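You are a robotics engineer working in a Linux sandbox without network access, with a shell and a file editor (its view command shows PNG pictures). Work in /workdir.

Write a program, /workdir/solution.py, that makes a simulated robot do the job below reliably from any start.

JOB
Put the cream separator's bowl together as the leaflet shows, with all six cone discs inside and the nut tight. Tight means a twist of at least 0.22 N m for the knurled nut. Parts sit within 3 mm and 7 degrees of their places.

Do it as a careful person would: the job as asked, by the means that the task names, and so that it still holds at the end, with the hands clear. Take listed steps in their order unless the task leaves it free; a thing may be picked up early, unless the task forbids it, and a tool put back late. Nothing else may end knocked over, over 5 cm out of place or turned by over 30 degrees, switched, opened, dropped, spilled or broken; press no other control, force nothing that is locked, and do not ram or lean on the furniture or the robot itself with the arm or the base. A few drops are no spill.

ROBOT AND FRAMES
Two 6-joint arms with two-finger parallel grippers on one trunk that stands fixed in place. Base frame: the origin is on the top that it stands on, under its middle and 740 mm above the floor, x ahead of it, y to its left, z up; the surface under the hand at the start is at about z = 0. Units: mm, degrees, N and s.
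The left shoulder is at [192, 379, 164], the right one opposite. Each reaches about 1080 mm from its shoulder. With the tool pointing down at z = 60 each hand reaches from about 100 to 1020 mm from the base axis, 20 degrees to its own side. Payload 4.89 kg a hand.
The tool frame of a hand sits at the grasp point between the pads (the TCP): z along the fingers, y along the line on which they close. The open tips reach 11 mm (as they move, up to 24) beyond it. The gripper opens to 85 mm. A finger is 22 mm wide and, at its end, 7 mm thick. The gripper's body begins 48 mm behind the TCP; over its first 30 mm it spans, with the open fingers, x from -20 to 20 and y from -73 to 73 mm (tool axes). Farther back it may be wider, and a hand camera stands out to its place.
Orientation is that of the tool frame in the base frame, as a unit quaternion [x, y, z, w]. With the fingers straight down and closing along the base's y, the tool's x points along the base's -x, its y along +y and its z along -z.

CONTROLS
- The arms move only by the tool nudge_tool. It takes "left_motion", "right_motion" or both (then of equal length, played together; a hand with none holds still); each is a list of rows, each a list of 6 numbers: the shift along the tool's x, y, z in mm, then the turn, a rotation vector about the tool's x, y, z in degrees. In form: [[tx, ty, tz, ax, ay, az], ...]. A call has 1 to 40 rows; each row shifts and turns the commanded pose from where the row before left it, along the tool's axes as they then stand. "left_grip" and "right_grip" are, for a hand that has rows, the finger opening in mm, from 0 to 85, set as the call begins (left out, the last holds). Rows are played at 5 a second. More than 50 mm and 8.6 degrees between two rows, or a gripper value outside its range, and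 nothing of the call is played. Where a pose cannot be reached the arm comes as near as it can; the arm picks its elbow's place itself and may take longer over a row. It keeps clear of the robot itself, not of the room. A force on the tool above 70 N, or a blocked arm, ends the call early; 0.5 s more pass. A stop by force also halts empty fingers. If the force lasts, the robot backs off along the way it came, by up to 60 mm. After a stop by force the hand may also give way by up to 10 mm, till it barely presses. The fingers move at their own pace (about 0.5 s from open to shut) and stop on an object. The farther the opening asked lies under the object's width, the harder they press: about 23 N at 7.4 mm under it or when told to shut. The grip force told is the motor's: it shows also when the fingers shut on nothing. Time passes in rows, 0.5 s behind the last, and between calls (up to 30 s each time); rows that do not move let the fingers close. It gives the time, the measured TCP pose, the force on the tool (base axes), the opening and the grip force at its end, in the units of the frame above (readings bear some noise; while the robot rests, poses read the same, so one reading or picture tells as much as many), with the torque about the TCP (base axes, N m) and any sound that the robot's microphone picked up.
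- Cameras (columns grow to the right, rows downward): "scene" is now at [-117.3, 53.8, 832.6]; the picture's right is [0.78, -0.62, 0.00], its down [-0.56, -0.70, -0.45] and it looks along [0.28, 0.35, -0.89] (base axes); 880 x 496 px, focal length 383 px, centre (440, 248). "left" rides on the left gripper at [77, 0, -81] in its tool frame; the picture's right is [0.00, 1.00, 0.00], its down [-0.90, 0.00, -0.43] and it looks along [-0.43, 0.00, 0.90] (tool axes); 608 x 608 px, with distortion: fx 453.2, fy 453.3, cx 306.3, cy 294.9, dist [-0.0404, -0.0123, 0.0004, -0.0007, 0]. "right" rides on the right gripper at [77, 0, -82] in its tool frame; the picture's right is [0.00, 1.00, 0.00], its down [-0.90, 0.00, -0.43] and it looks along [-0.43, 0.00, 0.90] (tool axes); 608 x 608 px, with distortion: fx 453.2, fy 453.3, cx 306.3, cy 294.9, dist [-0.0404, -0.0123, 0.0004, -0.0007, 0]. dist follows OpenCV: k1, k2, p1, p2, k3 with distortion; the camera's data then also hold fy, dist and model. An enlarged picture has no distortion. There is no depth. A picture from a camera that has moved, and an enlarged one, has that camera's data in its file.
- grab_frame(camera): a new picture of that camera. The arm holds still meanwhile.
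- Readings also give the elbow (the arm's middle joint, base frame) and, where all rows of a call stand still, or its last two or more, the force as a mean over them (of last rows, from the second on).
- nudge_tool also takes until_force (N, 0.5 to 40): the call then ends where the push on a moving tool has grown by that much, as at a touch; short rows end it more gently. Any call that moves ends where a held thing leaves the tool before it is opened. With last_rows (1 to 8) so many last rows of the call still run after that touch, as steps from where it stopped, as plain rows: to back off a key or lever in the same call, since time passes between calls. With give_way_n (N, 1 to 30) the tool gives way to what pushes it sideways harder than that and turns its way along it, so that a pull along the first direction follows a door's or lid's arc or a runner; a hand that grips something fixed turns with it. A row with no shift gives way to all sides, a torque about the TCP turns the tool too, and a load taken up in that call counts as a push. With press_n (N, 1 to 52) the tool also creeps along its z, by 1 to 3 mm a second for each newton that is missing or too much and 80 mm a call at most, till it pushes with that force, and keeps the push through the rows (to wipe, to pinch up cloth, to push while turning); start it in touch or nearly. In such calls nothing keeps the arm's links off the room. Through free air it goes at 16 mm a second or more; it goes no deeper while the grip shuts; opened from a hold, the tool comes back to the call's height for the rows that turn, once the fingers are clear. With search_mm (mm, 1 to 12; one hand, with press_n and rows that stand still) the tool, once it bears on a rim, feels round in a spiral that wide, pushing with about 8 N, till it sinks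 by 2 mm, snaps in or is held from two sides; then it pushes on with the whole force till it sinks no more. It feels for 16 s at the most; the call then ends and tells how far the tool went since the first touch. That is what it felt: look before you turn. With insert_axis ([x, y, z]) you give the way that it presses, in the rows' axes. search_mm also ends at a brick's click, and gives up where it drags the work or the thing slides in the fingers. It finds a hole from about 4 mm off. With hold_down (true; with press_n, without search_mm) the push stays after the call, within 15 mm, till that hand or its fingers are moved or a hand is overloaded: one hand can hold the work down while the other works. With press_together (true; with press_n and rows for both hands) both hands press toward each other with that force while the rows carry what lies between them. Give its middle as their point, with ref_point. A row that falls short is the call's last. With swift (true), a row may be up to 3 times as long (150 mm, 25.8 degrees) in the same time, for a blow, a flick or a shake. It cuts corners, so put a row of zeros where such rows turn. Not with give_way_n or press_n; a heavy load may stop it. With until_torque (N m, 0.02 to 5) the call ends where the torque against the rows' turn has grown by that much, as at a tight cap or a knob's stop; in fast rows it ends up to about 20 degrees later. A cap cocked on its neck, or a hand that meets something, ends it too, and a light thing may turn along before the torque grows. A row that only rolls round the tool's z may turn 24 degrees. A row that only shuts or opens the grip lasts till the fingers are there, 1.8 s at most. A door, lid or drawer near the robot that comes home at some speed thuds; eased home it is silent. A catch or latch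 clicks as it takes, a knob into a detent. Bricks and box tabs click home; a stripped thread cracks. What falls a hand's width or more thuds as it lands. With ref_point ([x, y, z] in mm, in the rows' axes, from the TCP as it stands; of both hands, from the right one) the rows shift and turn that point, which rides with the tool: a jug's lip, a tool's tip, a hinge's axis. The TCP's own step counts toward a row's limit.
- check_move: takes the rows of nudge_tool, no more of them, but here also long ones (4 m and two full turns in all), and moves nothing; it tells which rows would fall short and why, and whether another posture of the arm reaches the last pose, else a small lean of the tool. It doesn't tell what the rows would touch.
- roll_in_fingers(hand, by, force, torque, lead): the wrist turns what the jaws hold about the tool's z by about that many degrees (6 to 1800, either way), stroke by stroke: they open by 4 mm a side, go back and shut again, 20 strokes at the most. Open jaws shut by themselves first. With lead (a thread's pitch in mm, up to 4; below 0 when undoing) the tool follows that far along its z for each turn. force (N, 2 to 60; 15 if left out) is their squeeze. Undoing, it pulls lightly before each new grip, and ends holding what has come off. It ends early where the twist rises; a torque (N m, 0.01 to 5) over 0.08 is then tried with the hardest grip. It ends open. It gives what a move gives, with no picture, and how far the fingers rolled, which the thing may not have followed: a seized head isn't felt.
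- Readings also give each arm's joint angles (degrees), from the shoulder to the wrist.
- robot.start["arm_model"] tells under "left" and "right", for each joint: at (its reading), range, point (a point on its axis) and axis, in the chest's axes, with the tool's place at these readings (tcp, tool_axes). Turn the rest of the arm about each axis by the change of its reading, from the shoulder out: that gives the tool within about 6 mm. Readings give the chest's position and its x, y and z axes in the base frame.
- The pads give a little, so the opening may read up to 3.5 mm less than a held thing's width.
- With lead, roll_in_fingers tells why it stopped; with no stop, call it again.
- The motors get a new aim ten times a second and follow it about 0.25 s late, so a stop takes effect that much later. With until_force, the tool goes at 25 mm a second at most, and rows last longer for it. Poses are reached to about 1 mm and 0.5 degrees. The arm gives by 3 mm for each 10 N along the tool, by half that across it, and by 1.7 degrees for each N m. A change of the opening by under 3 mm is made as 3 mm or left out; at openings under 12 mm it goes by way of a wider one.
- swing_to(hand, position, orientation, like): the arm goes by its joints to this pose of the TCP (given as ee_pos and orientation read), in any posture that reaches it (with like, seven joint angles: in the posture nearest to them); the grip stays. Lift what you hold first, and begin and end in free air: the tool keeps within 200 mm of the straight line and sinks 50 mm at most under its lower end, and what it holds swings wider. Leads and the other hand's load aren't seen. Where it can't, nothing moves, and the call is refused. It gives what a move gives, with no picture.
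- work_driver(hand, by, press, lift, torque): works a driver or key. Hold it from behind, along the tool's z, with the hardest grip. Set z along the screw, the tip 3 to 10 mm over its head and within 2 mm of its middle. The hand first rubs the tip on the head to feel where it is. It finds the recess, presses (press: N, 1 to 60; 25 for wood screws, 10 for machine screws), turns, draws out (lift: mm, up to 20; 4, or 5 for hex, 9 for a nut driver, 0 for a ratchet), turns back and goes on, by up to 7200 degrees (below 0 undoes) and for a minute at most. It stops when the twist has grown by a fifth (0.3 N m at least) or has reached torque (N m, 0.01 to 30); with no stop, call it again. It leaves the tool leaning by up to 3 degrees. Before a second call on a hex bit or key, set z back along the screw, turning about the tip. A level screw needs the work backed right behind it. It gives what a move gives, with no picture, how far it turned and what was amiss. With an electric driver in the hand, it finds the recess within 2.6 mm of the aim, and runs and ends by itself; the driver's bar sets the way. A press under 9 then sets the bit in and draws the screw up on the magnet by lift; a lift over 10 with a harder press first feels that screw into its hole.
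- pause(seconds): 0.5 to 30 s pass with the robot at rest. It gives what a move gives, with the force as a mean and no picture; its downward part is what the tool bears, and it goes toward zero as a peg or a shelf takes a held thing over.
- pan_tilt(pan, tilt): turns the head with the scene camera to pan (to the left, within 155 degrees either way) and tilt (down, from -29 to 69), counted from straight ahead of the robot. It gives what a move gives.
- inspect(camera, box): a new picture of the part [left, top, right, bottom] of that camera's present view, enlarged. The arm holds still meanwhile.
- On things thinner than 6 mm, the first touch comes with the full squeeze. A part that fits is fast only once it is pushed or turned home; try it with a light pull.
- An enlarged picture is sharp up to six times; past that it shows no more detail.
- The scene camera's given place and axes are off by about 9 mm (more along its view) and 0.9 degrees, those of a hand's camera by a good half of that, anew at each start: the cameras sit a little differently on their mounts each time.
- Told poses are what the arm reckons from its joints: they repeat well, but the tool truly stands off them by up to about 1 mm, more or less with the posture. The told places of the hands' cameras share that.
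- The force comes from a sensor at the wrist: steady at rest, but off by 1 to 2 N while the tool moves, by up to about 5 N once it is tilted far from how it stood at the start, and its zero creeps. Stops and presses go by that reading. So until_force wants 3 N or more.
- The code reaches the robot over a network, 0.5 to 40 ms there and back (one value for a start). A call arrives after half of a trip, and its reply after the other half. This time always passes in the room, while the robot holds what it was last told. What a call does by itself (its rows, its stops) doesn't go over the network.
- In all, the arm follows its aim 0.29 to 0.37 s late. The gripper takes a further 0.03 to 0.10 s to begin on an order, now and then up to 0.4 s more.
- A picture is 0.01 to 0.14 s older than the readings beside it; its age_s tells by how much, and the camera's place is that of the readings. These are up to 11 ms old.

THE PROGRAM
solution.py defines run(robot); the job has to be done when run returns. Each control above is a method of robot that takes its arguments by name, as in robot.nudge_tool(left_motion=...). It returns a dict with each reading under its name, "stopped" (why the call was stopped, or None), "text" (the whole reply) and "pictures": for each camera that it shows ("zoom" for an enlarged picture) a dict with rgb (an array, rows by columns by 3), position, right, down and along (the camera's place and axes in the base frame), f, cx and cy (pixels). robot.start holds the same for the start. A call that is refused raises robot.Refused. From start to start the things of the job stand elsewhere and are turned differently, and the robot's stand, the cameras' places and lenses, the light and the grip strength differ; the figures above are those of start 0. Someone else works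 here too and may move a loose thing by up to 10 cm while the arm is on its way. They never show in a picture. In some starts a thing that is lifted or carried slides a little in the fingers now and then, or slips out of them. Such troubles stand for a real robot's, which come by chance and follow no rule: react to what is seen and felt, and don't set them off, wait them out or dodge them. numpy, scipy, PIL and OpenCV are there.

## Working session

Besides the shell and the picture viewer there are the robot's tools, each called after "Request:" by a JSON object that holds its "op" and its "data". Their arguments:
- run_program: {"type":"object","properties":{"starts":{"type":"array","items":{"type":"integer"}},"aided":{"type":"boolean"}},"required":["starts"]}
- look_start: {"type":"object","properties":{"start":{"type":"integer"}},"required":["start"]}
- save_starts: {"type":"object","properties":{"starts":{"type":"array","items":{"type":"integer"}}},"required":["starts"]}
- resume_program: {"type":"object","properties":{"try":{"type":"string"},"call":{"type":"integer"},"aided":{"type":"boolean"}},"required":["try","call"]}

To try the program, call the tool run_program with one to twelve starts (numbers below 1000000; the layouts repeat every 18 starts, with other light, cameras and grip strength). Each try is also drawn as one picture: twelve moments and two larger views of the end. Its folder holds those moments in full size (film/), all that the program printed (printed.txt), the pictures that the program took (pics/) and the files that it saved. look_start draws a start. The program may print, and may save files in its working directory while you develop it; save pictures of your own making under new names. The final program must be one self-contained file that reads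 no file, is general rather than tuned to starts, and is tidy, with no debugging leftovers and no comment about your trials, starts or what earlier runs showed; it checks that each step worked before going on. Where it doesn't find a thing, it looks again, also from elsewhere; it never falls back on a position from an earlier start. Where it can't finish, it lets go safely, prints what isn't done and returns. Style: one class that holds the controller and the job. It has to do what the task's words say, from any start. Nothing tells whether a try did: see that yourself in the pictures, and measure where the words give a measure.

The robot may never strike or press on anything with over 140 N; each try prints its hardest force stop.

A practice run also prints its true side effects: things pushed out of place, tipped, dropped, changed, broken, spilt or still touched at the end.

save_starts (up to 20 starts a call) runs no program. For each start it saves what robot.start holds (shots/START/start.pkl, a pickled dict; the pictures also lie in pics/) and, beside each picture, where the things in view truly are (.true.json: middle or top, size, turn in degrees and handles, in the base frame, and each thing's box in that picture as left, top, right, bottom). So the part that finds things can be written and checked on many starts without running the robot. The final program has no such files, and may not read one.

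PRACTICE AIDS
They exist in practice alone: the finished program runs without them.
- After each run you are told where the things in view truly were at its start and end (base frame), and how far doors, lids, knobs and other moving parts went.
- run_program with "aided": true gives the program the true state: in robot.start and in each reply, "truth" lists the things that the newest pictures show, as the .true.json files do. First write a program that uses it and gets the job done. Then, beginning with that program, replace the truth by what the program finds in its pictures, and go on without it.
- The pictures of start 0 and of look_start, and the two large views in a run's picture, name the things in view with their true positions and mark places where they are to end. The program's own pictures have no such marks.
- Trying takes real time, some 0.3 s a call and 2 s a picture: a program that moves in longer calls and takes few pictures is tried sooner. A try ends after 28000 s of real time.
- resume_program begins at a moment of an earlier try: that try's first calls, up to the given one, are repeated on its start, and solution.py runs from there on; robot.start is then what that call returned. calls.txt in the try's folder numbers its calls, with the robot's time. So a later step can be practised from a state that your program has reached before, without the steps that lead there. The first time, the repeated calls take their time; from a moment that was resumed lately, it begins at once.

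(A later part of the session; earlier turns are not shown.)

View /workdir/tmp.png

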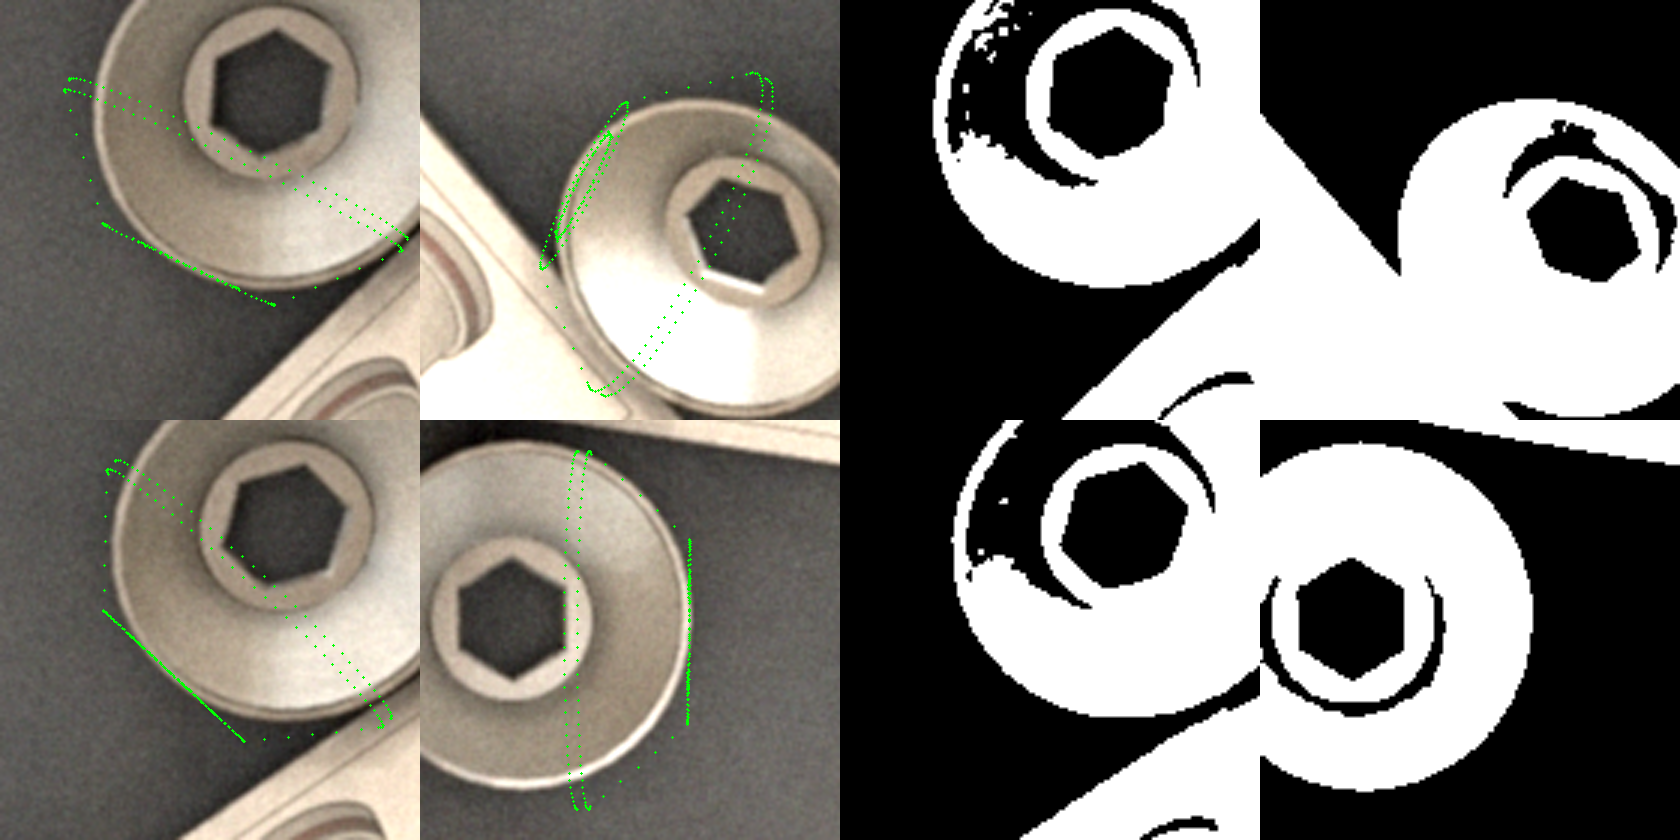

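```bash
cd /workdir && wc -l src/*.py solution.py && cat src/p1_geo.py src/p2_vision.py
```

```text
    86 src/p1_geo.py
   488 src/p2_vision.py
    75 src/p2b_room.py
   212 src/p3_arm.py
  1043 src/p4_job.py
  1904 solution.py
  3808 total
"""Puts a cream separator's bowl together with two arms: ring, carrier, six discs, top disc, hood and nut.

The parts are found by fitting their edges to the pictures. Each one is measured again in the fingers, set on the
spindle under a force guard and checked in its seat. Moves are planned round the room with a model of both arms.
Units are mm, degrees and N; poses are 4x4 matrices in the base frame.
"""
from contextlib import suppress
from itertools import chain
from types import SimpleNamespace as Record

import cv2
import numpy as np
from scipy.optimize import least_squares
from scipy.sparse.csgraph import dijkstra
from scipy.spatial.distance import cdist
from scipy.spatial.transform import Rotation

# ------------------------------------------------------------------------------------------------------ geometry

UP = np.array([0.0, 0.0, 1.0])


def frame(position=(0, 0, 0), turn=(0, 0, 0)):
    """A pose from a position and a rotation vector."""
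    pose = np.eye(4)
    pose[:3, :3] = Rotation.from_rotvec(turn, degrees=True).as_matrix()
    pose[:3, 3] = position
    return pose


def upright(position, yaw=0.0):
    return frame(position, (0, 0, yaw))


def raised(pose, height):
    return frame(height * UP) @ pose


def apply(pose, points):
    return points @ pose[:3, :3].T + pose[:3, 3]


def apply_each(poses, points):
    return points @ poses[:, :3, :3].transpose(0, 2, 1) + poses[:, None, :3, 3]


def inverse(pose):
    return np.linalg.inv(pose)


def turn_of(pose):
    return Rotation.from_matrix(pose[:3, :3]).as_rotvec(degrees=True)


def yaw_of(pose):
    return np.degrees(np.arctan2(pose[1, 0], pose[0, 0]))


def lean_of(pose):
    return np.degrees(np.arccos(np.clip(pose[2, 2], -1, 1)))


def apart(first, second):
    """The level distance between two poses."""
    return np.linalg.norm(first[:2, 3] - second[:2, 3])


def heading(degrees):
    """Level unit vectors for these azimuths."""
    angle = np.radians(degrees)
    return np.stack([np.cos(angle), np.sin(angle), 0 * angle], axis=-1)


def unit(vectors):
    return vectors / (np.linalg.norm(vectors, axis=-1, keepdims=True) + 1e-12)


def wrap(angle, period=360.0):
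    return (angle + period / 2) % period - period / 2


def grid(*axes):
    """Every combination of the values along the axes, one to a row."""
    return np.stack(np.meshgrid(*axes, indexing='ij'), axis=-1).reshape(-1, len(axes)).astype(float)


# ----------------------------------------------------------------------------------------------------- the parts

CELL = 0.25   # grain of the parts' cross sections


def steps_round(solid):
    """Stacked cylinders (radius, top) that enclose a cross section."""
    radii = np.maximum.accumulate((solid * np.arange(solid.shape[1])).max(axis=1)[::-1])[::-1]
    steps, top = [], 0
    while radii[top]:
        radius, top = radii[top], np.count_nonzero(radii > 0.8 * radii[top])
        steps.append((radius * CELL, top * CELL))
    return steps


def turned_part(name, colour, section, rims, face, limbs=(), hexagons=(), tilts=(0, -15, -25), rests=(0,),
                lying=90, reversible=False, **grip):
    """A part with its cross section (radius, height), of whose corners the rims show as circles and the limbs as
    outlines up to the next corner. Hexagons are (apothem, height); face is a circle that shows the colour."""
    solid = np.zeros((int(110 / CELL), int(45 / CELL)), np.uint8)
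    cv2.fillPoly(solid, [np.round(np.array(section) / CELL).astype(np.int32)], 1)
    radius, height = np.max(section, axis=0)
    return Record(name=name, colour=colour, face=face, hexagons=hexagons, radius=radius, height=height,
                  rims=[section[i] for i in rims], limbs=[(section[i], section[i + 1]) for i in limbs],
                  section=np.array(section), solid=cv2.erode(solid, np.ones((3, 3), np.uint8)), bulk=steps_round(solid),
                  tilts=tilts, rests=rests, lying=lying, reversible=reversible, **grip)


def altered(part, **changes):
    return Record(**{**vars(part), **changes})


# Handling: a part is taken at its point `hold`, where it is `width` thick, `depth` back from the fingertips and with
# the tool at one of the `tilts`. `rests` are the heights at which it may wait on the bench, and `lying` is its lean
# when it lies on its side. A `reversible` part looks the same either way up.
BASE = turned_part(
    'base', 'steel', [(0, 0), (43, 0), (43, 13.8), (33.5, 14), (33.5, 19), (31.3, 24), (5.8, 24), (5.8, 101.5),
                      (5, 103), (0, 103)], rims=[2, 3, 5, 8], limbs=[6], face=(20, 24),
    hold=(0, 0, 60), depth=12, width=12)
RING = turned_part(
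    'sealing ring', 'red', [(34.1, 0), (42, 0), (42, 4.4), (41.4, 5), (34.1, 5)], rims=[0, 2, 4], face=(38, 5),
    hold=(0, 38, 2.0), depth=3.2, width=8, tilts=(45,), rests=(14, 0), reversible=True)
CARRIER = turned_part(
    'disc carrier', 'brass', [(6.5, 0), (29, 0), (29, 1.4), (14.8, 17), (9.4, 17), (9.4, 45), (7.8, 49), (6.5, 49)],
    rims=[2, 3, 7], limbs=[2], hexagons=[(7.8, 49), (9.5, 17)], face=(22, 9.2),
    hold=(0, 0, 34.5), depth=12, width=19, lying=112)
DISC = turned_part(
    'cone disc', 'steel', [(28, 0), (31, 0), (31, 2), (16, 19.1), (9.9, 19.1), (9.9, 16), (15, 16)],
    rims=[2, 3], limbs=[2], hexagons=[(9.9, 19.1)], face=(23.5, 10.6),
    hold=(0, 0, 1), depth=4, width=62, rests=(27, 12, 0))
TOP_DISC = turned_part(
    'top disc', 'blue', [(28, 0), (31, 0), (31, 2), (16, 19.2), (15, 19.2), (15, 32.5), (14.5, 33), (11.7, 33),
                         (11.7, 16)], rims=[2, 5, 7], limbs=[2, 4], face=(23.5, 10.6),
    hold=(0, 0, 27), depth=6, width=30, lying=117)
HOOD = turned_part(
    'hood', 'steel', [(35, 0), (42, 0), (42, 3.1), (37.8, 3.1), (37.8, 36), (20.4, 56), (20.4, 71), (19.5, 72),
                      (6.7, 72), (6.7, 67), (18, 56), (35, 35)], rims=[2, 4, 5, 6, 8], limbs=[3, 4, 5], face=(13, 72),
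    hold=(0, 0, 64.5), depth=7.5, width=41, lying=97)
NUT = turned_part(
    'nut', 'brass', [(6.3, 0), (17, 0.5), (17.3, 13.5), (16.4, 15), (6.3, 15)], rims=[1, 3, 4], face=(11, 15),
    hold=(0, 0, 9), depth=6, width=34, reversible=True)
PARTS = (BASE, RING, CARRIER, DISC, TOP_DISC, HOOD, NUT)

# The leaflet's steps: each part with the height of its foot in the finished bowl.
STEPS = [(RING, 14.0), (CARRIER, 24.0), *((DISC, 26.0 + 3.8 * index) for index in range(6)), (TOP_DISC, 49.0),
         (HOOD, 19.0), (NUT, 91.0)]
LEAFLET = Record(half_width=210.0, half_depth=97.0, height=265.0, lean=np.radians(30))


def tip_reach(opening):
    """How far the fingertips stand out beyond the TCP at this opening."""
    return np.sqrt(57.0 ** 2 - (opening / 2 - 5) ** 2) - 32


def bowl_after(count):
    """The base with the parts of the first steps on it, as one part."""
    bowl = altered(BASE)
    for part, foot in STEPS[:count]:
        bowl.rims = bowl.rims + [(r, z + foot) for r, z in part.rims]
        bowl.limbs = bowl.limbs + [((r0, z0 + foot), (r1, z1 + foot)) for (r0, z0), (r1, z1) in part.limbs]
        bowl.solid = bowl.solid | np.roll(part.solid, round(foot / CELL), axis=0)
        bowl.bulk = steps_round(bowl.solid)
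        bowl.hold = (0, 0, np.clip(foot + part.height + 14, bowl.hold[2], 100))
        if part is RING or part is HOOD:
            bowl.colour, bowl.face = part.colour, (part.face[0], part.face[1] + foot)
    return bowl


BOWLS = [bowl_after(count) for count in range(len(STEPS) + 1)]


def guide_of(bowl, part):
    """The bowl with only the edges of what guides a part on: the carrier's hexagon for a disc, else the spindle."""
    if part is DISC:
        return altered(bowl, rims=[(6.5, 73)], limbs=[], hexagons=[(7.8, 73), (9.5, 69)])
    return altered(bowl, rims=BASE.rims[-1:], limbs=BASE.limbs)


def with_all_edges(part):
    """The part with those edges too that show only when it doesn't stand upright."""
    corners = [tuple(corner) for corner in part.section if corner[0] > 0]
    limbs = [(low, high) for low, high in zip(corners, corners[1:]) if high[1] > low[1] + 4]
    return altered(part, rims=corners, limbs=limbs)


def surface_of(part):
    """The corners of a part's cross section, turned once round its axis."""
    return heading(np.arange(0, 361, 15))[:, None] * part.section[:, :1] + part.section[:, 1:] * UP


def turned_over(part, pose):
    return pose @ frame(part.height * UP, (180, 0, 0))


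def has_fallen(pose):
    return lean_of(pose) > 20


def middle_of(part, pose):
    return apply(pose, part.height / 2 * UP)


def heights_of(part, pose):
    """The heights of a part's lowest and highest points."""
    radii, along = part.section.T
    centres, spread = pose[2, 3] + along * pose[2, 2], radii * np.hypot(*pose[2, :2])
    return (centres - spread).min(), (centres + spread).max()


def at_rest(part, pose):
    """The pose in which a part comes to rest on the bench from this one: upright, on its side or upside down."""
    tip = min(np.array([0, part.lying, 180]) - lean_of(pose), key=abs)
    middle = middle_of(part, pose)
    pose = frame(middle, tip * unit(np.cross(UP, pose[:3, 2]))) @ frame(-middle) @ pose
    return raised(pose, -heights_of(part, pose)[0])


def cylinders_round(part, pose):
    """Standing cylinders (x, y, radius, top) that enclose a part."""
    x, y, _ = middle_of(part, pose)
    if has_fallen(pose):
        return [(x, y, np.hypot(part.radius, part.height / 2), heights_of(part, pose)[1])]
    return [(x, y, radius, pose[2, 3] + top) for radius, top in part.bulk]


def stand_under(part, pose):
    """Standing cylinders that enclose the board, and for a disc the peg, on which a part waits."""
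    x, y, height = pose[:3, 3]
    if part.rests[0] == 0 or abs(height - part.rests[0]) > 3 or lean_of(pose) > 6:
        return []
    return [(x, y, 62, 13), (x, y, 14, 47)] if part is DISC else [(x, y, 62, 13)]


def spheres_round(part, pose):
    """Spheres (x, y, z, radius) round the foot of a part."""
    centres = apply(pose, (part.radius - 6) * heading(np.arange(0, 360, 45)) + 8 * UP)
    return np.c_[centres, np.full(8, 12.0)]


def gap_to_leaflet(points, pose):
    """The gap to the leaflet: a board that leans back, along its pose's y, over its foot plate."""
    across, depth, height = np.moveaxis(apply(inverse(pose), points), -1, 0)
    face = height * np.sin(LEAFLET.lean) - (depth + LEAFLET.half_depth) * np.cos(LEAFLET.lean)
    return np.max([abs(across) - LEAFLET.half_width, face, depth - LEAFLET.half_depth, height - LEAFLET.height], axis=0)


# -------------------------------------------------------------------------------------------------------- vision

def make_view(picture, pose=None, tool=None, opening=None, depth_errors=(0,)):
    """A picture with its camera's pose and, for a hand's camera, with that hand's pose and opening. Things may show
    higher than they are by any of the depth errors."""
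    if pose is None:
        pose = np.eye(4)
        pose[:3] = np.c_[picture['right'], picture['down'], picture['along'], picture['position']]
    image = picture['rgb'].astype(np.float32)
    gain = 90 / max(np.median(image), 40)
    image *= gain
    return Record(image=image, smooth=cv2.GaussianBlur(image, (0, 0), 0.8), size=np.array(image.shape[1::-1]),
                  pose=pose, f=picture['f'], centre=np.array([picture['cx'], picture['cy']]) - 0.5,
                  glare=245 * gain, tool=tool, opening=opening, depth_errors=depth_errors, fields={})


def project(view, points):
    local = (points - view.pose[:3, 3]) @ view.pose[:3, :3]
    return local[..., :2] / np.maximum(local[..., 2:], 1e-3) * view.f + view.centre


def pixels_per_mm(view, point):
    return view.f / max((point - view.pose[:3, 3]) @ view.pose[:3, 2], 1.0)


def in_picture(view, points, border=4):
    pixels = project(view, points)
    return np.all((pixels > border) & (pixels < view.size - 1 - border), axis=-1)


def pick(view, layer, points):
    """The values of a picture-sized layer where the points show."""
    pixels = np.rint(project(view, points).clip(0, view.size - 1)).astype(int)
    return layer[pixels[..., 1], pixels[..., 0]]


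def behind_spheres(eye, points, centres, radii):
    """Which points the spheres hide from the eye."""
    rays, depths, hidden = unit(points - eye), np.linalg.norm(points - eye, axis=1), np.zeros(len(points), bool)
    for centre, radius in zip(centres - eye, radii):
        along = rays @ centre
        hidden |= (centre @ centre - along ** 2 < radius ** 2) & (along > 0) & (along < depths)
    return hidden


def in_sight(view, points, solids):
    """Which points the camera sees past the solids (pairs of part and pose) and past its own fingers."""
    eye = view.pose[:3, 3]
    seen = in_picture(view, points)
    rays = points[:, None] + unit(eye - points)[:, None] * np.arange(1.0, 130, 0.8)[:, None]
    for part, pose in solids:
        local = apply(inverse(pose), rays)
        column = (np.hypot(local[..., 0], local[..., 1]) / CELL + 0.5).astype(int)
        row = np.floor(local[..., 2] / CELL + 0.5).astype(int)
        rows, columns = part.solid.shape
        seen &= ~((row > 0) & part.solid[row.clip(0, rows - 1), column.clip(0, columns - 1)]).any(axis=1)
    if view.tool is not None:
        depths = np.minimum(np.arange(60.0, 150, 2), np.linalg.norm(points - eye, axis=1)[:, None])
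        x, y, z = np.moveaxis(apply(inverse(view.tool), eye + unit(points - eye)[:, None] * depths[..., None]), -1, 0)
        out, back = abs(y) - view.opening / 2, tip_reach(view.opening) - z
        seen &= ~((abs(x) < 13) & (back > -2) & (out > -1) & (out < 10 + 0.6 * back)).any(axis=1)
    return seen


def outline(part, eye, spacing):
    """Points and tangents along a part's edges as seen from the eye, all in the part's own frame."""
    points, tangents = [], []
    for radius, height in part.rims:
        angles = np.linspace(0, 360, int(12 + 22 * np.sqrt(radius) / spacing), endpoint=False)
        points.append(radius * heading(angles) + height * UP)
        tangents.append(heading(angles + 90))
    for apothem, height in part.hexagons:
        angles, along = grid(np.arange(0, 360, 60), np.linspace(-0.45, 0.45, 2 + int(8 / spacing))).T
        points.append(apothem * (heading(angles) + along[:, None] * heading(angles + 90)) + height * UP)
        tangents.append(heading(angles + 90))
    for (r0, z0), (r1, z1) in part.limbs:
        cosine = (r0 + (r1 - r0) / (z1 - z0) * (eye[2] - z0)) / (np.hypot(*eye[:2]) + 1e-9)
        if abs(cosine) < 0.9:
            for side in heading(np.degrees(np.arctan2(eye[1], eye[0]) + np.arccos(cosine) * np.array([-1, 1]))):
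                low, high = r0 * side + z0 * UP, r1 * side + z1 * UP
                shares = np.linspace(0.15, 0.85, 2 + int((z1 - z0) / spacing / 3))[:, None]
                points.append(low + shares * (high - low))
                tangents.append(0 * shares + unit(high - low))
    return np.vstack(points), np.vstack(tangents)


def edges_in_sight(view, part, pose, others=(), spacing=1.5):
    """The visible edge points of a part, in its own frame, with their normals in the picture."""
    points, tangents = outline(part, apply(inverse(pose), view.pose[:3, 3]), spacing)
    seen = in_sight(view, apply(pose, points), [(part, pose), *others])
    points, tangents = points[seen], tangents[seen]
    along = unit(project(view, apply(pose, points + 0.1 * tangents)) - project(view, apply(pose, points)))
    return points, along[:, ::-1] * [1, -1]


def edge_field(view, blur):
    """Per pixel, the direction of the colour edge as a doubled angle, of length near 1 where it is distinct."""
    blur = max(1, round(blur))
    if blur not in view.fields:
        image = cv2.GaussianBlur(view.image, (0, 0), max(0.6, blur / 3))
        gx, gy = cv2.Scharr(image, -1, 1, 0) / 32, cv2.Scharr(image, -1, 0, 1) / 32
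        xx, yy, xy = (cv2.GaussianBlur(g.sum(axis=2), (0, 0), blur) for g in (gx * gx, gy * gy, gx * gy))
        view.fields[blur] = (xx - yy + 2j * xy) / (xx + yy + 6.0 / blur)
    return view.fields[blur]


def match(view, part, typical, poses, tolerance, others=()):
    """How well a part's edges, chosen for a typical pose, lie on edges of the picture at each of the poses."""
    points, normals = edges_in_sight(view, part, typical, others, spacing=max(1.5, 2 * tolerance))
    field = edge_field(view, tolerance * pixels_per_mm(view, typical[:3, 3]))
    wanted = (normals[:, 0] - 1j * normals[:, 1]) ** 2 / max(len(points), 1)
    return np.concatenate([pick(view, field, apply_each(some, points)) @ wanted
                           for some in np.array_split(poses, 1 + len(poses) // 1000)]).real


def nearest_edges(view, pixels, normals, reach):
    """For each pixel, the offset along its normal to the likeliest edge, and that edge's contrast."""
    offsets = np.arange(-np.ceil(reach) - 2, np.ceil(reach) + 2.1, 0.5)
    samples = (pixels[:, None] + normals[:, None] * offsets[:, None]).astype(np.float32)
    profile = cv2.remap(view.smooth, samples, None, cv2.INTER_LINEAR, borderMode=cv2.BORDER_REPLICATE)
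    slope = np.linalg.norm(profile[:, 4:] - profile[:, :-4], axis=2) / 2
    before, here, after = slope[:, :-2], slope[:, 1:-1], slope[:, 2:]
    peaks = np.where((here >= before) & (here > after), here, 0)
    best = (np.sqrt(peaks.clip(0, 25)) * np.exp(-0.7 * (offsets[3:-3] / reach) ** 2)).argmax(axis=1)
    before, here, after, contrast = (values[np.arange(len(best)), best] for values in (before, here, after, peaks))
    shift = 0.25 * (before - after) / np.minimum(before - 2 * here + after, -1e-6)
    return offsets[3:-3][best] + shift.clip(-0.5, 0.5), contrast


def edge_errors(view, pose, points, normals, ways, reach):
    """For a part's edge points: how far the picture's edges lie off them, the contrast of these, and how fast the
    points go toward them as the part moves in each of the ways."""
    pixels = project(view, apply(pose, points))
    moved = [project(view, apply(pose @ frame(0.01 * way[:3], 0.01 * way[3:]), points)) for way in ways]
    return *nearest_edges(view, pixels, normals, reach), ((moved - pixels) * normals).sum(axis=2).T / 0.01


def refine(views, part, pose, free, others=(), reaches=(2.0, 1.2, 0.7, 0.45, 0.45)):
    """Fits the free ones of a part's three shifts and three turns to the edges; gives its pose and the share met."""
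    ways = np.eye(6)[list(free)]
    for reach in reaches:
        if reach >= min(1.0, reaches[0]):
            edges = [edges_in_sight(view, part, pose, others) for view in views]
        if min(len(points) for points, _ in edges) < 25:
            return pose, 0.0
        scale = pixels_per_mm(views[-1], pose[:3, 3])
        errors = [edge_errors(view, pose, *seen, ways, max(1.5, reach * scale)) for view, seen in zip(views, edges)]
        offsets, contrast, slopes = map(np.concatenate, zip(*errors))
        step = np.zeros(len(ways))
        for _ in range(4):
            weights = contrast / (contrast + 4) / (1 + ((offsets - slopes @ step) / max(0.6, 0.4 * reach * scale)) ** 2)
            step = np.linalg.solve(slopes.T * weights @ slopes + 0.02 * scale ** 2 * np.eye(len(ways)),
                                   slopes.T * weights @ offsets)
        pose = pose @ frame(step @ ways[:, :3], step @ ways[:, 3:])
    met = (abs(offsets - slopes @ step) < max(0.7, 0.25 * scale)) & (contrast > 2.0)
    return pose, float(met.mean())


def fit(view, part, guess, spread, others=(), pivot=(0, 0, 0)):
    """The part's best pose within spread (three shifts, two turns about the pivot) of a guess, and its support."""
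    free = list(np.flatnonzero(spread))
    draws = np.random.default_rng(0).uniform(-1, 1, (3000, 5)) * spread
    draws[0] = 0
    changes = np.tile(np.eye(4), (len(draws), 1, 1))
    changes[:, :3, :3] = Rotation.from_rotvec(np.c_[draws[:, 3:], np.zeros(len(draws))], degrees=True).as_matrix()
    changes[:, :3, 3] = draws[:, :3] + pivot - changes[:, :3, :3] @ np.array(pivot, float)
    poses = guess @ changes
    scores = match(view, part, guess, poses, 1.2, others)
    fits = [refine([view], part, pose, free, others) for pose in (guess, *poses[np.argsort(-scores)[:2]])]
    pose, support = max(fits, key=lambda result: result[1])
    if part.hexagons:
        spun = [pose @ upright((0, 0, 0), yaw) for yaw in range(-30, 30, 3)]
        pose = max(spun, key=lambda trial: match(view, part, trial, trial[None], 0.3, others)[0])
        pose, support = refine([view], part, pose, free + [5], others, reaches=(0.8, 0.5, 0.4, 0.4))
    return pose, support


def could_be(view, part, colours):
    """Which of a picture's colours could be the part's. Metal may mirror or glare."""
    red, green, blue = np.moveaxis(colours, -1, 0)
    glaring = (green > view.glare) & (blue < view.glare)
    return {'blue': blue > 1.25 * red, 'red': red > 1.9 * green, 'steel': (0.75 * blue < red) & (red < 2.0 * blue),
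            'brass': (1.7 * blue < red) & (red < 1.9 * green) | glaring}[part.colour]


def has_colour(view, part, pose, others=()):
    """Whether the picture shows the part's colour where its face would be."""
    points = apply(pose, part.face[0] * heading(np.arange(0, 360, 15)) + part.face[1] * UP)
    seen = points[in_sight(view, points, [(part, pose), *others])]
    return len(seen) > 0 and could_be(view, part, np.median(pick(view, view.smooth, seen), axis=0))


def likeness(view, part, pose, others=()):
    return match(view, part, pose, pose[None], 0.6, others)[0]


def points_under(view, pixels, heights):
    """The points at these heights that show at these pixels."""
    eye, rays = view.pose[:3, 3], np.c_[(pixels - view.centre) / view.f, np.ones(len(pixels))] @ view.pose[:3, :3].T
    return eye + rays * ((heights - eye[2]) / np.minimum(rays[:, 2], -0.3))[:, None]


def poses_at(places, stance=np.eye(4)):
    poses = np.tile(stance, (len(places), 1, 1))
    poses[:, :3, 3] += places
    return poses


def peaks_of(values, reach, least):
    """The flat indices of a table's local maxima, highest first."""
    peaks = np.flatnonzero((values == cv2.dilate(values, np.ones((reach, reach)))) & (values > least))
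    return peaks[np.argsort(-values.flat[peaks])]


def detect(view, parts):
    """The parts that may stand upright in a picture, best first, as records of part, pose and score.
    Only the tall ones change their looks much with an error of depth."""
    found = []
    for part in parts:
        extent = np.vstack([part.radius * heading(np.arange(0, 360, 45)), part.height * UP])
        for rest, error in grid(part.rests, view.depth_errors if part.height > 40 else [0]):
            height = rest + error
            step = max(2.0, 3.0 * pixels_per_mm(view, points_under(view, view.centre[None], height)[0]))
            columns, rows = np.arange(0, view.size[0], step), np.arange(0, view.size[1], step)
            poses = poses_at(points_under(view, grid(columns, rows), height))
            typical = poses[len(columns) // 2 * len(rows) + len(rows) // 2]
            scores = match(view, part, typical, poses, 2.0).reshape(len(columns), len(rows))
            for pose in poses[peaks_of(scores, 11, 0.35)[:10]]:
                if in_picture(view, apply(pose, extent)).all() and has_colour(view, part, pose):
                    pose = refine([view], part, pose, (0, 1), reaches=(3.0, 2.0, 1.0, 0.7))[0]
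                    score = likeness(view, part, pose) - 0.15 * (rest != part.rests[0]) - 0.03 * (error != 0)
                    found.append(Record(part=part, pose=slid_to(view, pose, -error), score=score))
    return sorted(found, key=lambda thing: -thing.score)


def colour_mask(view, part):
    """Where a picture plainly shows a part's colour, and not that of the stands, the bench or the robot."""
    red, green, blue = np.moveaxis(view.smooth, -1, 0)
    plain = {'blue': blue > 1.8 * red, 'red': red > 2.2 * blue, 'steel': green > 120,
             'brass': (green > 2 * blue) | (green > view.glare)}
    return could_be(view, part, view.smooth) & plain[part.colour]


def patches_of(view, part):
    """The places over the bench where a picture shows patches of about a part's colour and size, clearest first."""
    size = 0.75 * part.radius * pixels_per_mm(view, points_under(view, view.centre[None], 20)[0]) / 4
    mask = cv2.resize(colour_mask(view, part).astype(np.float32), None, fx=0.25, fy=0.25, interpolation=cv2.INTER_AREA)
    contrast = cv2.GaussianBlur(mask, (0, 0), size) - cv2.GaussianBlur(mask, (0, 0), 2 * size)
    rows, columns = np.unravel_index(peaks_of(contrast, 5, 0.025), contrast.shape)
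    return points_under(view, 4 * np.c_[columns, rows] + 1.5, 20)


def overlap(view, part, pose):
    """How well a part's silhouette agrees with the patch of its colour in a picture, from 0 to 1."""
    corners = np.rint(project(view, apply(pose, surface_of(part))).clip(-1e4, 1e4)).astype(np.int32)
    silhouette, mask = np.zeros(view.size[::-1], np.uint8), colour_mask(view, part)
    for before, after in zip(corners, corners[1:]):
        for index in range(len(before)):
            facet = np.array([before[index - 1], before[index], after[index], after[index - 1]])
            cv2.fillConvexPoly(silhouette, facet, 1)
    around = cv2.dilate(silhouette, np.ones((1 + 2 * int(5 * pixels_per_mm(view, pose[:3, 3])),) * 2, np.uint8))
    return (silhouette & mask).sum() / max((silhouette | around & mask).sum(), 1)


def agreement(view, part, pose):
    """How well a picture bears a pose out by edges and colour; one that is much out of sight or afloat counts less."""
    shown = in_sight(view, apply(pose, surface_of(part).reshape(-1, 3)), ()).mean()
    afloat = max(heights_of(part, pose)[0] - 25, 0) / 100
    return (likeness(view, with_all_edges(part), pose) + overlap(view, part, pose)) / 2 * min(shown + 0.15, 1) - afloat


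def slid_to(view, pose, rise):
    """The pose slid along the camera's line of sight, so that it stands this much higher."""
    ray = pose[:3, 3] - view.pose[:3, 3]
    return frame(rise * ray / ray[2]) @ pose


def fit_any_way(view, part, place):
    """The part as it may lie near a place, any way up, on the bench or on something: a record like detect's."""
    shape = with_all_edges(part)
    offsets = grid(*[np.linspace(-0.4, 0.4, 9) * part.radius] * 2, (0, 12, 26, 42))
    pixels, trials = project(view, place) + offsets[:, :2] * pixels_per_mm(view, place), []
    for lean in range(0, 91 if part.reversible else 181, 10):
        for azimuth in np.linspace(0, 360, 1 + int(30 * np.sin(np.radians(lean))), endpoint=False):
            stance = frame(turn=lean * heading(azimuth)) @ frame(-part.height / 2 * UP)
            poses = poses_at(points_under(view, pixels, offsets[:, 2] - heights_of(part, stance)[0]), stance)
            scores = match(view, shape, poses[len(poses) // 2], poses, 2.0)
            trials.append((scores.max(), poses[scores.argmax()]))
    poses = [refine([view], shape, pose, range(5), reaches=(3.0, 3.0, 2.0, 1.2, 0.7, 0.45))[0]
             for _, pose in sorted(trials, key=lambda trial: -trial[0])[:16]]
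    pose = max(poses, key=lambda pose: agreement(view, part, pose))
    lowest = heights_of(part, pose)[0]
    return Record(part=part, pose=slid_to(view, pose, -lowest * (lowest < 6)), score=agreement(view, part, pose))


def fit_on_spindle(views, part, seat, others):
    """A part's pose at or over its seat, from all the views together, and how well they bear it out. It is rather
    taken to lie level and in the middle, as far as its edges allow."""
    fits = []
    for rise, spread, doubt in ((0, (0, 0, 9, 0, 0), 0), (0, (2, 2, 6, 6, 6), 0.04), (14, (5, 5, 16, 14, 14), 0.08)):
        pose = fit(views[-1], part, raised(seat, rise), spread, others, pivot=part.height / 2 * UP)[0]
        pose, support = refine(views, part, pose, np.flatnonzero(spread), others, reaches=(1.2, 0.7, 0.45, 0.45))
        score = np.mean([likeness(view, part, pose, others) for view in views]) - doubt
        if part.colour in ('red', 'blue') and not any(has_colour(view, part, pose, others) for view in views):
            score = support = 0.0   # what lies under it has much the same edges
        fits.append((score + 0.3 * support, pose, score))
    return max(fits, key=lambda result: result[0])[1:]


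def best_of(views, part, poses):
    """The pose, from about one of these, that the views bear out best, and how well. One at rest is the likelier."""
    def merit(pose):
        return np.mean([agreement(view, part, pose) for view in views])

    shape = with_all_edges(part)
    free = max([*poses, *(refine([view], shape, pose, range(5))[0] for view in views for pose in poses)], key=merit)
    resting = at_rest(part, free)
    for spread, tolerance in ((8.0, 1.2), (1.5, 0.5)):
        trials = poses_at(grid(*[np.linspace(-spread, spread, 13)] * 2, [0]), resting)
        resting = trials[sum(match(view, shape, resting, trials, tolerance) for view in views).argmax()]
    return max((free, merit(free)), (resting, merit(resting) + 0.06), key=lambda result: result[1])
```

```bash
cd /workdir && cat src/p2b_room.py src/p3_arm.py
```

```text
def bench_masks(view, cells, centres, radii):
    """Which ground cells show bare bench top and which show something else; those behind the spheres are neither."""
    shown = in_picture(view, cells)
    shown[shown] = ~behind_spheres(view.pose[:3, 3], cells[shown], centres, radii)
    colours = pick(view, view.smooth, cells)
    bench = np.median(colours[shown & (cells[:, 0] > 0) & (np.linalg.norm(cells, axis=1) < 330)], axis=0)
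    ratio = np.log((colours + 5) / (bench + 5))
    bare = (abs(ratio.mean(axis=1)) < 0.45) & (np.ptp(ratio, axis=1) < 0.2)
    return shown & bare, shown & ~bare


def find_sides(views, centres, radii, leaflet):
    """The bench's four sides, from wide pictures: each one's outward normal, its offset and whether it is a wall.
    The bench is what lies round the robot's foot and beside the leaflet. The leaflet hides much of the side behind it,
    which is therefore always taken for a wall, with room for the shoulders to turn."""
    step = 8.0
    axis = np.arange(-900, 1400, step)
    cells = grid(axis, axis, [0])
    bare, other = np.any([bench_masks(view, cells, centres, radii) for view in views], axis=0).reshape(2, len(axis), -1)
    top = cv2.morphologyEx(bare.astype(np.uint8), cv2.MORPH_OPEN, np.ones((7, 7), np.uint8))
    labels = cv2.connectedComponents(top)[1].ravel()
    beside = apply(leaflet, grid([-LEAFLET.half_width - 50, LEAFLET.half_width + 50], [-LEAFLET.half_depth], [0]))
    around = [(np.linalg.norm(cells - place, axis=1) < reach) & (labels > 0)
              for place, reach in ((np.zeros(3), 400), (beside[0], 90), (beside[1], 90))]
    top = np.isin(labels, [np.bincount(labels[near]).argmax() for near in around if near.any()])
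    rim = cells[top & (cv2.dilate((other & ~bare).astype(np.uint8), np.ones((3, 3), np.uint8)).ravel() > 0)]

    def straightness(azimuth):
        return sum((np.histogram(rim @ normal, np.arange(-2000, 2000, 12.0))[0] ** 2.0).sum()
                   for normal in heading(azimuth + np.array([0, 90])))

    sides = []
    for normal in heading(max(np.arange(0, 90, 0.5), key=straightness) + np.arange(0, 360, 90)):
        offsets = np.arange(*np.percentile(cells[top] @ normal, [90, 100]), 4.0)
        counts = (abs(rim @ normal - offsets[:, None]) < 10).sum(axis=1)
        offset, robot = offsets[counts.argmax()] + step / 2, max(normal @ place for place in SHOULDER.values())
        behind_leaflet = normal @ leaflet[:3, 1] > 0.71
        sides.append(Record(normal=normal, offset=max(offset, robot + (190 if behind_leaflet else 70)),
                            wall=behind_leaflet or counts.max() >= 30 and offset > robot + 165))
    return sides


def find_leaflet(views, centres, radii):
    """The pose of the standing leaflet, a bright sheet with bare bench along its foot."""
    across, rise = grid(np.linspace(-0.93, 0.93, 9), [0.06, 0.25, 0.5, 0.75, 0.94]).T
    beside, low = grid([-1.08, 1.08], [0.03, 0.12, 0.22, 0.32]).T
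    across, rise = np.r_[across, beside, np.linspace(-0.95, 0.95, 10)], np.r_[rise, low, np.full(10, -0.05)]
    heights = rise * LEAFLET.height
    marks = np.c_[across * LEAFLET.half_width, heights * np.tan(LEAFLET.lean) - LEAFLET.half_depth, heights]
    paper = (abs(across) < 1) & (rise > 0)
    layers = []
    for view in views:
        rays = np.c_[(grid(*map(np.arange, view.size)) - view.centre) / view.f, np.ones(view.size.prod())]
        hidden = behind_spheres(np.zeros(3), 5000 * rays[::4], apply(inverse(view.pose), centres), radii).repeat(4)
        brightness = np.log(cv2.medianBlur(view.smooth.min(axis=2), 5) + 5)
        bench = np.median(pick(view, brightness, grid(np.arange(80, 400, 20), np.arange(-100, 250, 20), [0])))
        layers.append((2 * (brightness - bench - 0.6)).clip(-1, 1) * ~hidden.reshape(view.size).T)

    def scores(trials):
        facing = heading(trials[:, 2])[:, None]
        points = marks[:, :1] * facing + marks[:, 1:2] * np.cross(UP, facing) + marks[:, 2:] * UP
        points[..., :2] += trials[:, None, :2]
        values = sum(pick(view, layer, points) * in_picture(view, points) for view, layer in zip(views, layers))
        return (values[:, paper].mean(axis=1) - values[:, ~paper].mean(axis=1)) / (2 * len(views))

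    trials = grid(np.arange(0, 900, 16), np.arange(-500, 700, 16), np.arange(-30, 31, 5))
    trials[:, 2] += np.degrees(np.arctan2(trials[:, 1], trials[:, 0]))
    trials = np.vstack([trials - [0, 0, turn] for turn in (90, 150)])
    best = trials[np.concatenate([scores(some) for some in np.array_split(trials, 20)]).argmax()]
    trials = best + grid(np.arange(-20, 21, 4), np.arange(-20, 21, 4), np.arange(-6, 7))
    values = scores(trials)
    x, y, yaw = trials[values > values.max() - 0.01].mean(axis=0)
    return upright((x, y, 0), yaw)


# ------------------------------------------------------------------------------------------------------ the arms

HANDS = ('right', 'left')
SIDE = {'right': 1.0, 'left': -1.0}
OTHER = {'right': 'left', 'left': 'right'}
SHOULDER = {hand: np.array([60.0, -420.0 * SIDE[hand], 164.0]) for hand in HANDS}
UPPER_ARM, FOREARM, WRIST_OFFSET, WRIST_LINK, HAND_LENGTH = 425.0, 392.0, 134.0, 100.0, 242.0
SHOULDER_SWEEP = 232.0
JOINT_LOW = np.array([-166.0, -90.0, 14.0, -60.0, 30.0, -168.0])
JOINT_HIGH = np.array([166.0, 105.0, 158.0, 265.0, 150.0, 168.0])
JOINT_LEVER = np.array([9.0, 9.0, 7.0, 4.0, 4.0, 1.5])   # about how many mm the hand goes for a degree
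CAMERA_MOUNT = frame((77, 0, -81.4), (0, -25.5, 0)) @ frame(turn=(0, 0, 90))
FROM_BELOW = 97.0   # the tilt from which the tool comes at a part from its foot's side, and takes it by the rim

# What the robot keeps its arms off: standing cylinders (x, y, radius, top), and spheres up the head's mast.
MAST_FOOT = [(0, 0, 60, 45), (0, 0, 42, 125)]
MAST = np.vstack([np.linspace((0, 0, 110, 24), (-160, 0, 800, 22), 28), [(-140, 0, 830, 90)]])
COLUMN = {hand: [(*SHOULDER[hand][:2], radius, top) for radius, top in ((106, 60), (81, 200), (62, 235))]
          for hand in HANDS}
BODY = MAST_FOOT + COLUMN['right'] + COLUMN['left']

# Where the groups begin in the list of an arm's spheres.
UPPER_ARM_FROM, FOREARM_FROM, WRIST_FROM, HAND_FROM, FINGERS_FROM = 2, 16, 24, 38, 42


def pointing_down(position, yaw, tilt=0.0):
    """A tool pose whose camera looks toward the azimuth yaw; tilt leans the camera over the fingertips."""
    return upright(position, yaw) @ frame(turn=(0, 180 + tilt, 0))


def solve_mount(tools, sightings):
    """A camera's pose on its hand, from where it saw one point of the bench top at each of the tool's poses.
    Also gives that point and the mean error."""
    def errors(unknown):
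        mount = CAMERA_MOUNT @ frame(unknown[:3], unknown[3:6])
        misses = np.array([apply(inverse(tool @ mount), unknown[6:]) for tool in tools]) - sightings
        return misses - 0.6 * unit(sightings) * (misses * unit(sightings)).sum(axis=1, keepdims=True)

    prior = np.r_[np.full(3, 0.05), np.full(3, 0.5), 0, 0, 3.0]
    guess = np.r_[np.zeros(6), apply(tools[0] @ CAMERA_MOUNT, sightings[0])]
    unknown = least_squares(lambda unknown: np.r_[errors(unknown).ravel(), prior * unknown], guess).x
    return CAMERA_MOUNT @ frame(unknown[:3], unknown[3:6]), unknown[6:], np.linalg.norm(errors(unknown), axis=1).mean()


def width_at(part, tilt):
    return 2 * part.radius if abs(tilt) > FROM_BELOW else part.width


def regrips_needed(part, tilt):
    """How often a part that is taken at this tilt has to be set down and taken anew before it can be stood upright."""
    return 1 * (abs(tilt) > FROM_BELOW) + (abs(tilt) > part.lying + 57)


def grip_on(part, yaw, tilt):
    """The tool's pose in the frame of a part that it holds. Tilted fingers take it near their lower corner."""
    if abs(tilt) > FROM_BELOW:
        by_the_rim = altered(part, hold=(0, 0, part.height - 1), depth=7, width=width_at(part, tilt))
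        return turned_over(part, np.eye(4)) @ grip_on(by_the_rim, yaw, wrap(tilt - 180))
    shift = ((11 - part.depth) * np.clip(tilt / 45, -1, 1), 0, part.depth - tip_reach(part.width))
    return upright((0, 0, 0), yaw) @ pointing_down(part.hold, 0, tilt) @ frame(shift)


def tilt_of(tool):
    """How far a tool leans its camera over the fingertips."""
    return np.degrees(np.arctan2(tool[2, 0], -tool[2, 2]))


def lowest_tip(tool, opening):
    """The height of the fingertips' lowest corner."""
    return apply(tool, grid([-11, 11], [-opening / 2 - 7, opening / 2 + 7], [tip_reach(opening)]))[:, 2].min()


def linkage(hand, joints):
    """The joints' places and axes and the tool's poses, for rows of six joint angles."""
    swing, lift, bend, pitch, roll, spin = np.radians(np.atleast_2d(joints)).T[:, :, None]
    out = heading(np.degrees(SIDE[hand] * swing[:, 0]))
    inward = SIDE[hand] * np.cross(UP, out)
    elbow = SHOULDER[hand] + UPPER_ARM * (np.sin(lift) * out + np.cos(lift) * UP)
    wrist = elbow + FOREARM * (np.sin(lift + bend) * out + np.cos(lift + bend) * UP)
    droop = lift + bend - pitch
    link = np.cos(droop) * out - np.sin(droop) * UP
    z = np.cos(roll) * inward - np.sin(roll) * (np.sin(droop) * out + np.cos(droop) * UP)
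    x = -np.cos(spin) * link - SIDE[hand] * np.sin(spin) * np.cross(z, link)
    knuckle = wrist + WRIST_OFFSET * inward + WRIST_LINK * link
    tool = np.tile(np.eye(4), (len(out), 1, 1))
    tool[:, :3] = np.stack([x, np.cross(z, x), z, knuckle + HAND_LENGTH * z], axis=-1)
    return Record(inward=inward, elbow=elbow, wrist=wrist, link=link, knuckle=knuckle, tool=tool,
                  reach=((knuckle - SHOULDER[hand]) * out).sum(axis=1))


def joints_for(hand, tool):
    """The elbow-up joint angles that reach a tool pose, or NaNs."""
    x, y, z, position = tool[:3].T
    knuckle = position - HAND_LENGTH * z - SHOULDER[hand]
    with np.errstate(invalid='ignore'):
        swing = SIDE[hand] * np.arctan2(knuckle[1], knuckle[0]) - np.arcsin(WRIST_OFFSET / np.hypot(*knuckle[:2]))
        out = heading(np.degrees(SIDE[hand] * swing))
        inward = SIDE[hand] * np.cross(UP, out)
        link = unit(SIDE[hand] * np.cross(z, inward))
        wrist = knuckle - WRIST_LINK * link
        ahead, above = wrist @ out, wrist[2]
        bend = np.arccos((ahead ** 2 + above ** 2 - UPPER_ARM ** 2 - FOREARM ** 2) / (2 * UPPER_ARM * FOREARM))
        lift = np.arctan2(ahead, above) - np.arctan2(FOREARM * np.sin(bend), UPPER_ARM + FOREARM * np.cos(bend))
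        pitch = lift + bend - np.arctan2(-link[2], link @ out)
        spin = SIDE[hand] * np.arctan2(y @ link, -x @ link)
        return np.degrees([wrap(swing, 2 * np.pi), lift, bend, pitch, np.arccos(z @ inward), spin])


def spin_of(hand, tool):
    """How far the wrist is rolled from its middle at a tool pose, clockwise as seen from behind the tool."""
    return SIDE[hand] * joints_for(hand, tool)[5]


def within_limits(joints):
    return np.all((joints > JOINT_LOW) & (joints < JOINT_HIGH), axis=-1)


def postures_between(start, end, stride=14.0):
    """Joint angles along the straight way between two postures, about a stride of the hand apart."""
    return np.linspace(start, end, 2 + int(np.linalg.norm((end - start) * JOINT_LEVER) / stride))


def bars_shoulder(site):
    """Whether a spindle at this site stands where a shoulder would sweep over it."""
    return any(apart(site, frame(place)) < SHOULDER_SWEEP for place in SHOULDER.values())


def stations_of(hand):
    """Postures to travel by and to wait in: with the hand down over the bench, or drawn up over its column."""
    places = np.random.default_rng(0).uniform((-280, -420, 170), (700, 700, 400), (950, 3))
    down = [joints_for(hand, pointing_down(place, 0)) for place in places if np.hypot(*place[:2]) < 720]
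    drawn_up = [(swing, lift, bend, lift + bend, 90, 0) for swing in range(-160, 161, 16)
                for lift, bend in ((-12, 30), (-30, 90))]
    stations = np.vstack([down, drawn_up]) * [1, 1, 1, 1, 1, 0]
    return stations[within_limits(stations) & (stations[:, 1] > -35)]


def postures_near(hand, tool, random):
    """Postures with the tool shifted and turned from a pose, at about the same height."""
    changes = random.uniform((-260, -260, 10, -100), (260, 260, 30, 100), (150, 4))
    return [joints_for(hand, upright(tool[:3, 3] + change[:3], change[3]) @ frame(-tool[:3, 3]) @ tool)
            for change in changes]


def hand_spheres(opening, load=()):
    """Spheres (x, y, z, radius) in the tool frame: camera and side box, then palm, fingers and the load's."""
    half, tip = opening / 2, tip_reach(opening)
    fingers = [(x, side * y, z, radius) for side in (-1, 1) for x, y, z, radius in (
        (-6, half + 3, tip - 5, 7), (6, half + 3, tip - 5, 7), (0, half + 7, tip - 22, 14),
        (0, half + 10, tip - 44, 19), (0, 30 + half / 2, -66, 23))]
    return np.array([(80, 0, -92, 27), (52, 0, -104, 18), (-39, 0, -80, 23), (-39, 0, -105, 23), (0, 0, -76, 32),
                     *fingers, *load], float)


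def arm_spheres(hand, joints, on_hand):
    """Centres (a row of them for each row of joint angles) and radii of spheres that enclose an arm with room."""
    arm = linkage(hand, joints)
    shoulder, inward, z = SHOULDER[hand], arm.inward, arm.tool[:, :3, 2]
    outer_wrist = arm.wrist + WRIST_OFFSET * inward
    links = [(shoulder + 110 * inward, shoulder + 160 * inward, 2, 68),
             (shoulder + 138 * inward, arm.elbow + 138 * inward, 10, 62),
             (arm.elbow + 160 * inward, arm.elbow + 10 * inward, 4, 70),
             (0.9 * arm.elbow + 0.1 * arm.wrist + 7 * inward, arm.wrist + 7 * inward, 8, 54),
             (arm.wrist - 25 * inward, outer_wrist, 5, 52),
             (outer_wrist - 25 * arm.link, arm.knuckle, 4, 52),
             (arm.knuckle - 25 * z, arm.knuckle + 135 * z, 5, 48)]
    centres = [np.linspace(start, end, count, axis=1) for start, end, count, _ in links]
    centres.append(apply_each(arm.tool, on_hand[:, :3]))
    radii = [np.full(count, radius) for _, _, count, radius in links] + [on_hand[:, 3]]
    return np.concatenate(centres, axis=1), np.concatenate(radii)


def gap_to_spheres(centres, others, radii):
    flat = centres.reshape(-1, 3)
    gaps = [(cdist(some, others) - radii).min(axis=1) for some in np.array_split(flat, 1 + len(flat) // 500)]
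    return np.concatenate(gaps).reshape(centres.shape[:-1])


def gap_to_cylinders(centres, cylinders):
    cylinders = np.array(cylinders, float).reshape(-1, 4)
    flat = centres.reshape(-1, 3)
    beside, above = cdist(flat[:, :2], cylinders[:, :2]) - cylinders[:, 2], flat[:, 2:] - cylinders[:, 3]
    gaps = np.hypot(beside.clip(0), above.clip(0)) + np.maximum(beside, above).clip(None, 0)
    return gaps.min(axis=1, initial=1e3).reshape(centres.shape[:-1])


def gap_to_itself(centres, radii):
    """For each sphere of the wrist and hand, the gap to the links that it can fold against."""
    gaps = np.full(centres.shape[:2], 1e3)
    for first, links in ((WRIST_FROM + 9, slice(0, FOREARM_FROM - 4)), (HAND_FROM, slice(0, WRIST_FROM))):
        between = np.linalg.norm(centres[:, first:, None] - centres[:, None, links], axis=3) - radii[links] - 24
        gaps[:, first:] = between.min(axis=2)
    return gaps


def gap_to_wall(centres, side):
    """The gap to a wall, to the shelf that it may carry and, for wrist and hand, to that shelf's brackets."""
    out, height = side.offset - centres @ side.normal, centres[..., 2]
    brackets = 0.57 * out - 0.82 * (height - 540)
    brackets[:, :WRIST_FROM] = 1e3
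    return np.minimum(out - 45, np.maximum(out - 260, np.minimum(705 - height, brackets)))


def rows_between(start, end, twist):
    """Rows for nudge_tool that take the tool along the straight line between two poses."""
    change = inverse(start) @ end
    turn = turn_of(change)
    count = int(np.ceil(max(np.linalg.norm(change[:3, 3]) / 47, np.linalg.norm(turn) / twist, 1e-3)))
    return [[*(frame(turn=-turn * index / count)[:3, :3] @ change[:3, 3] / count).tolist(), *(turn / count).tolist()]
            for index in range(count)]
```

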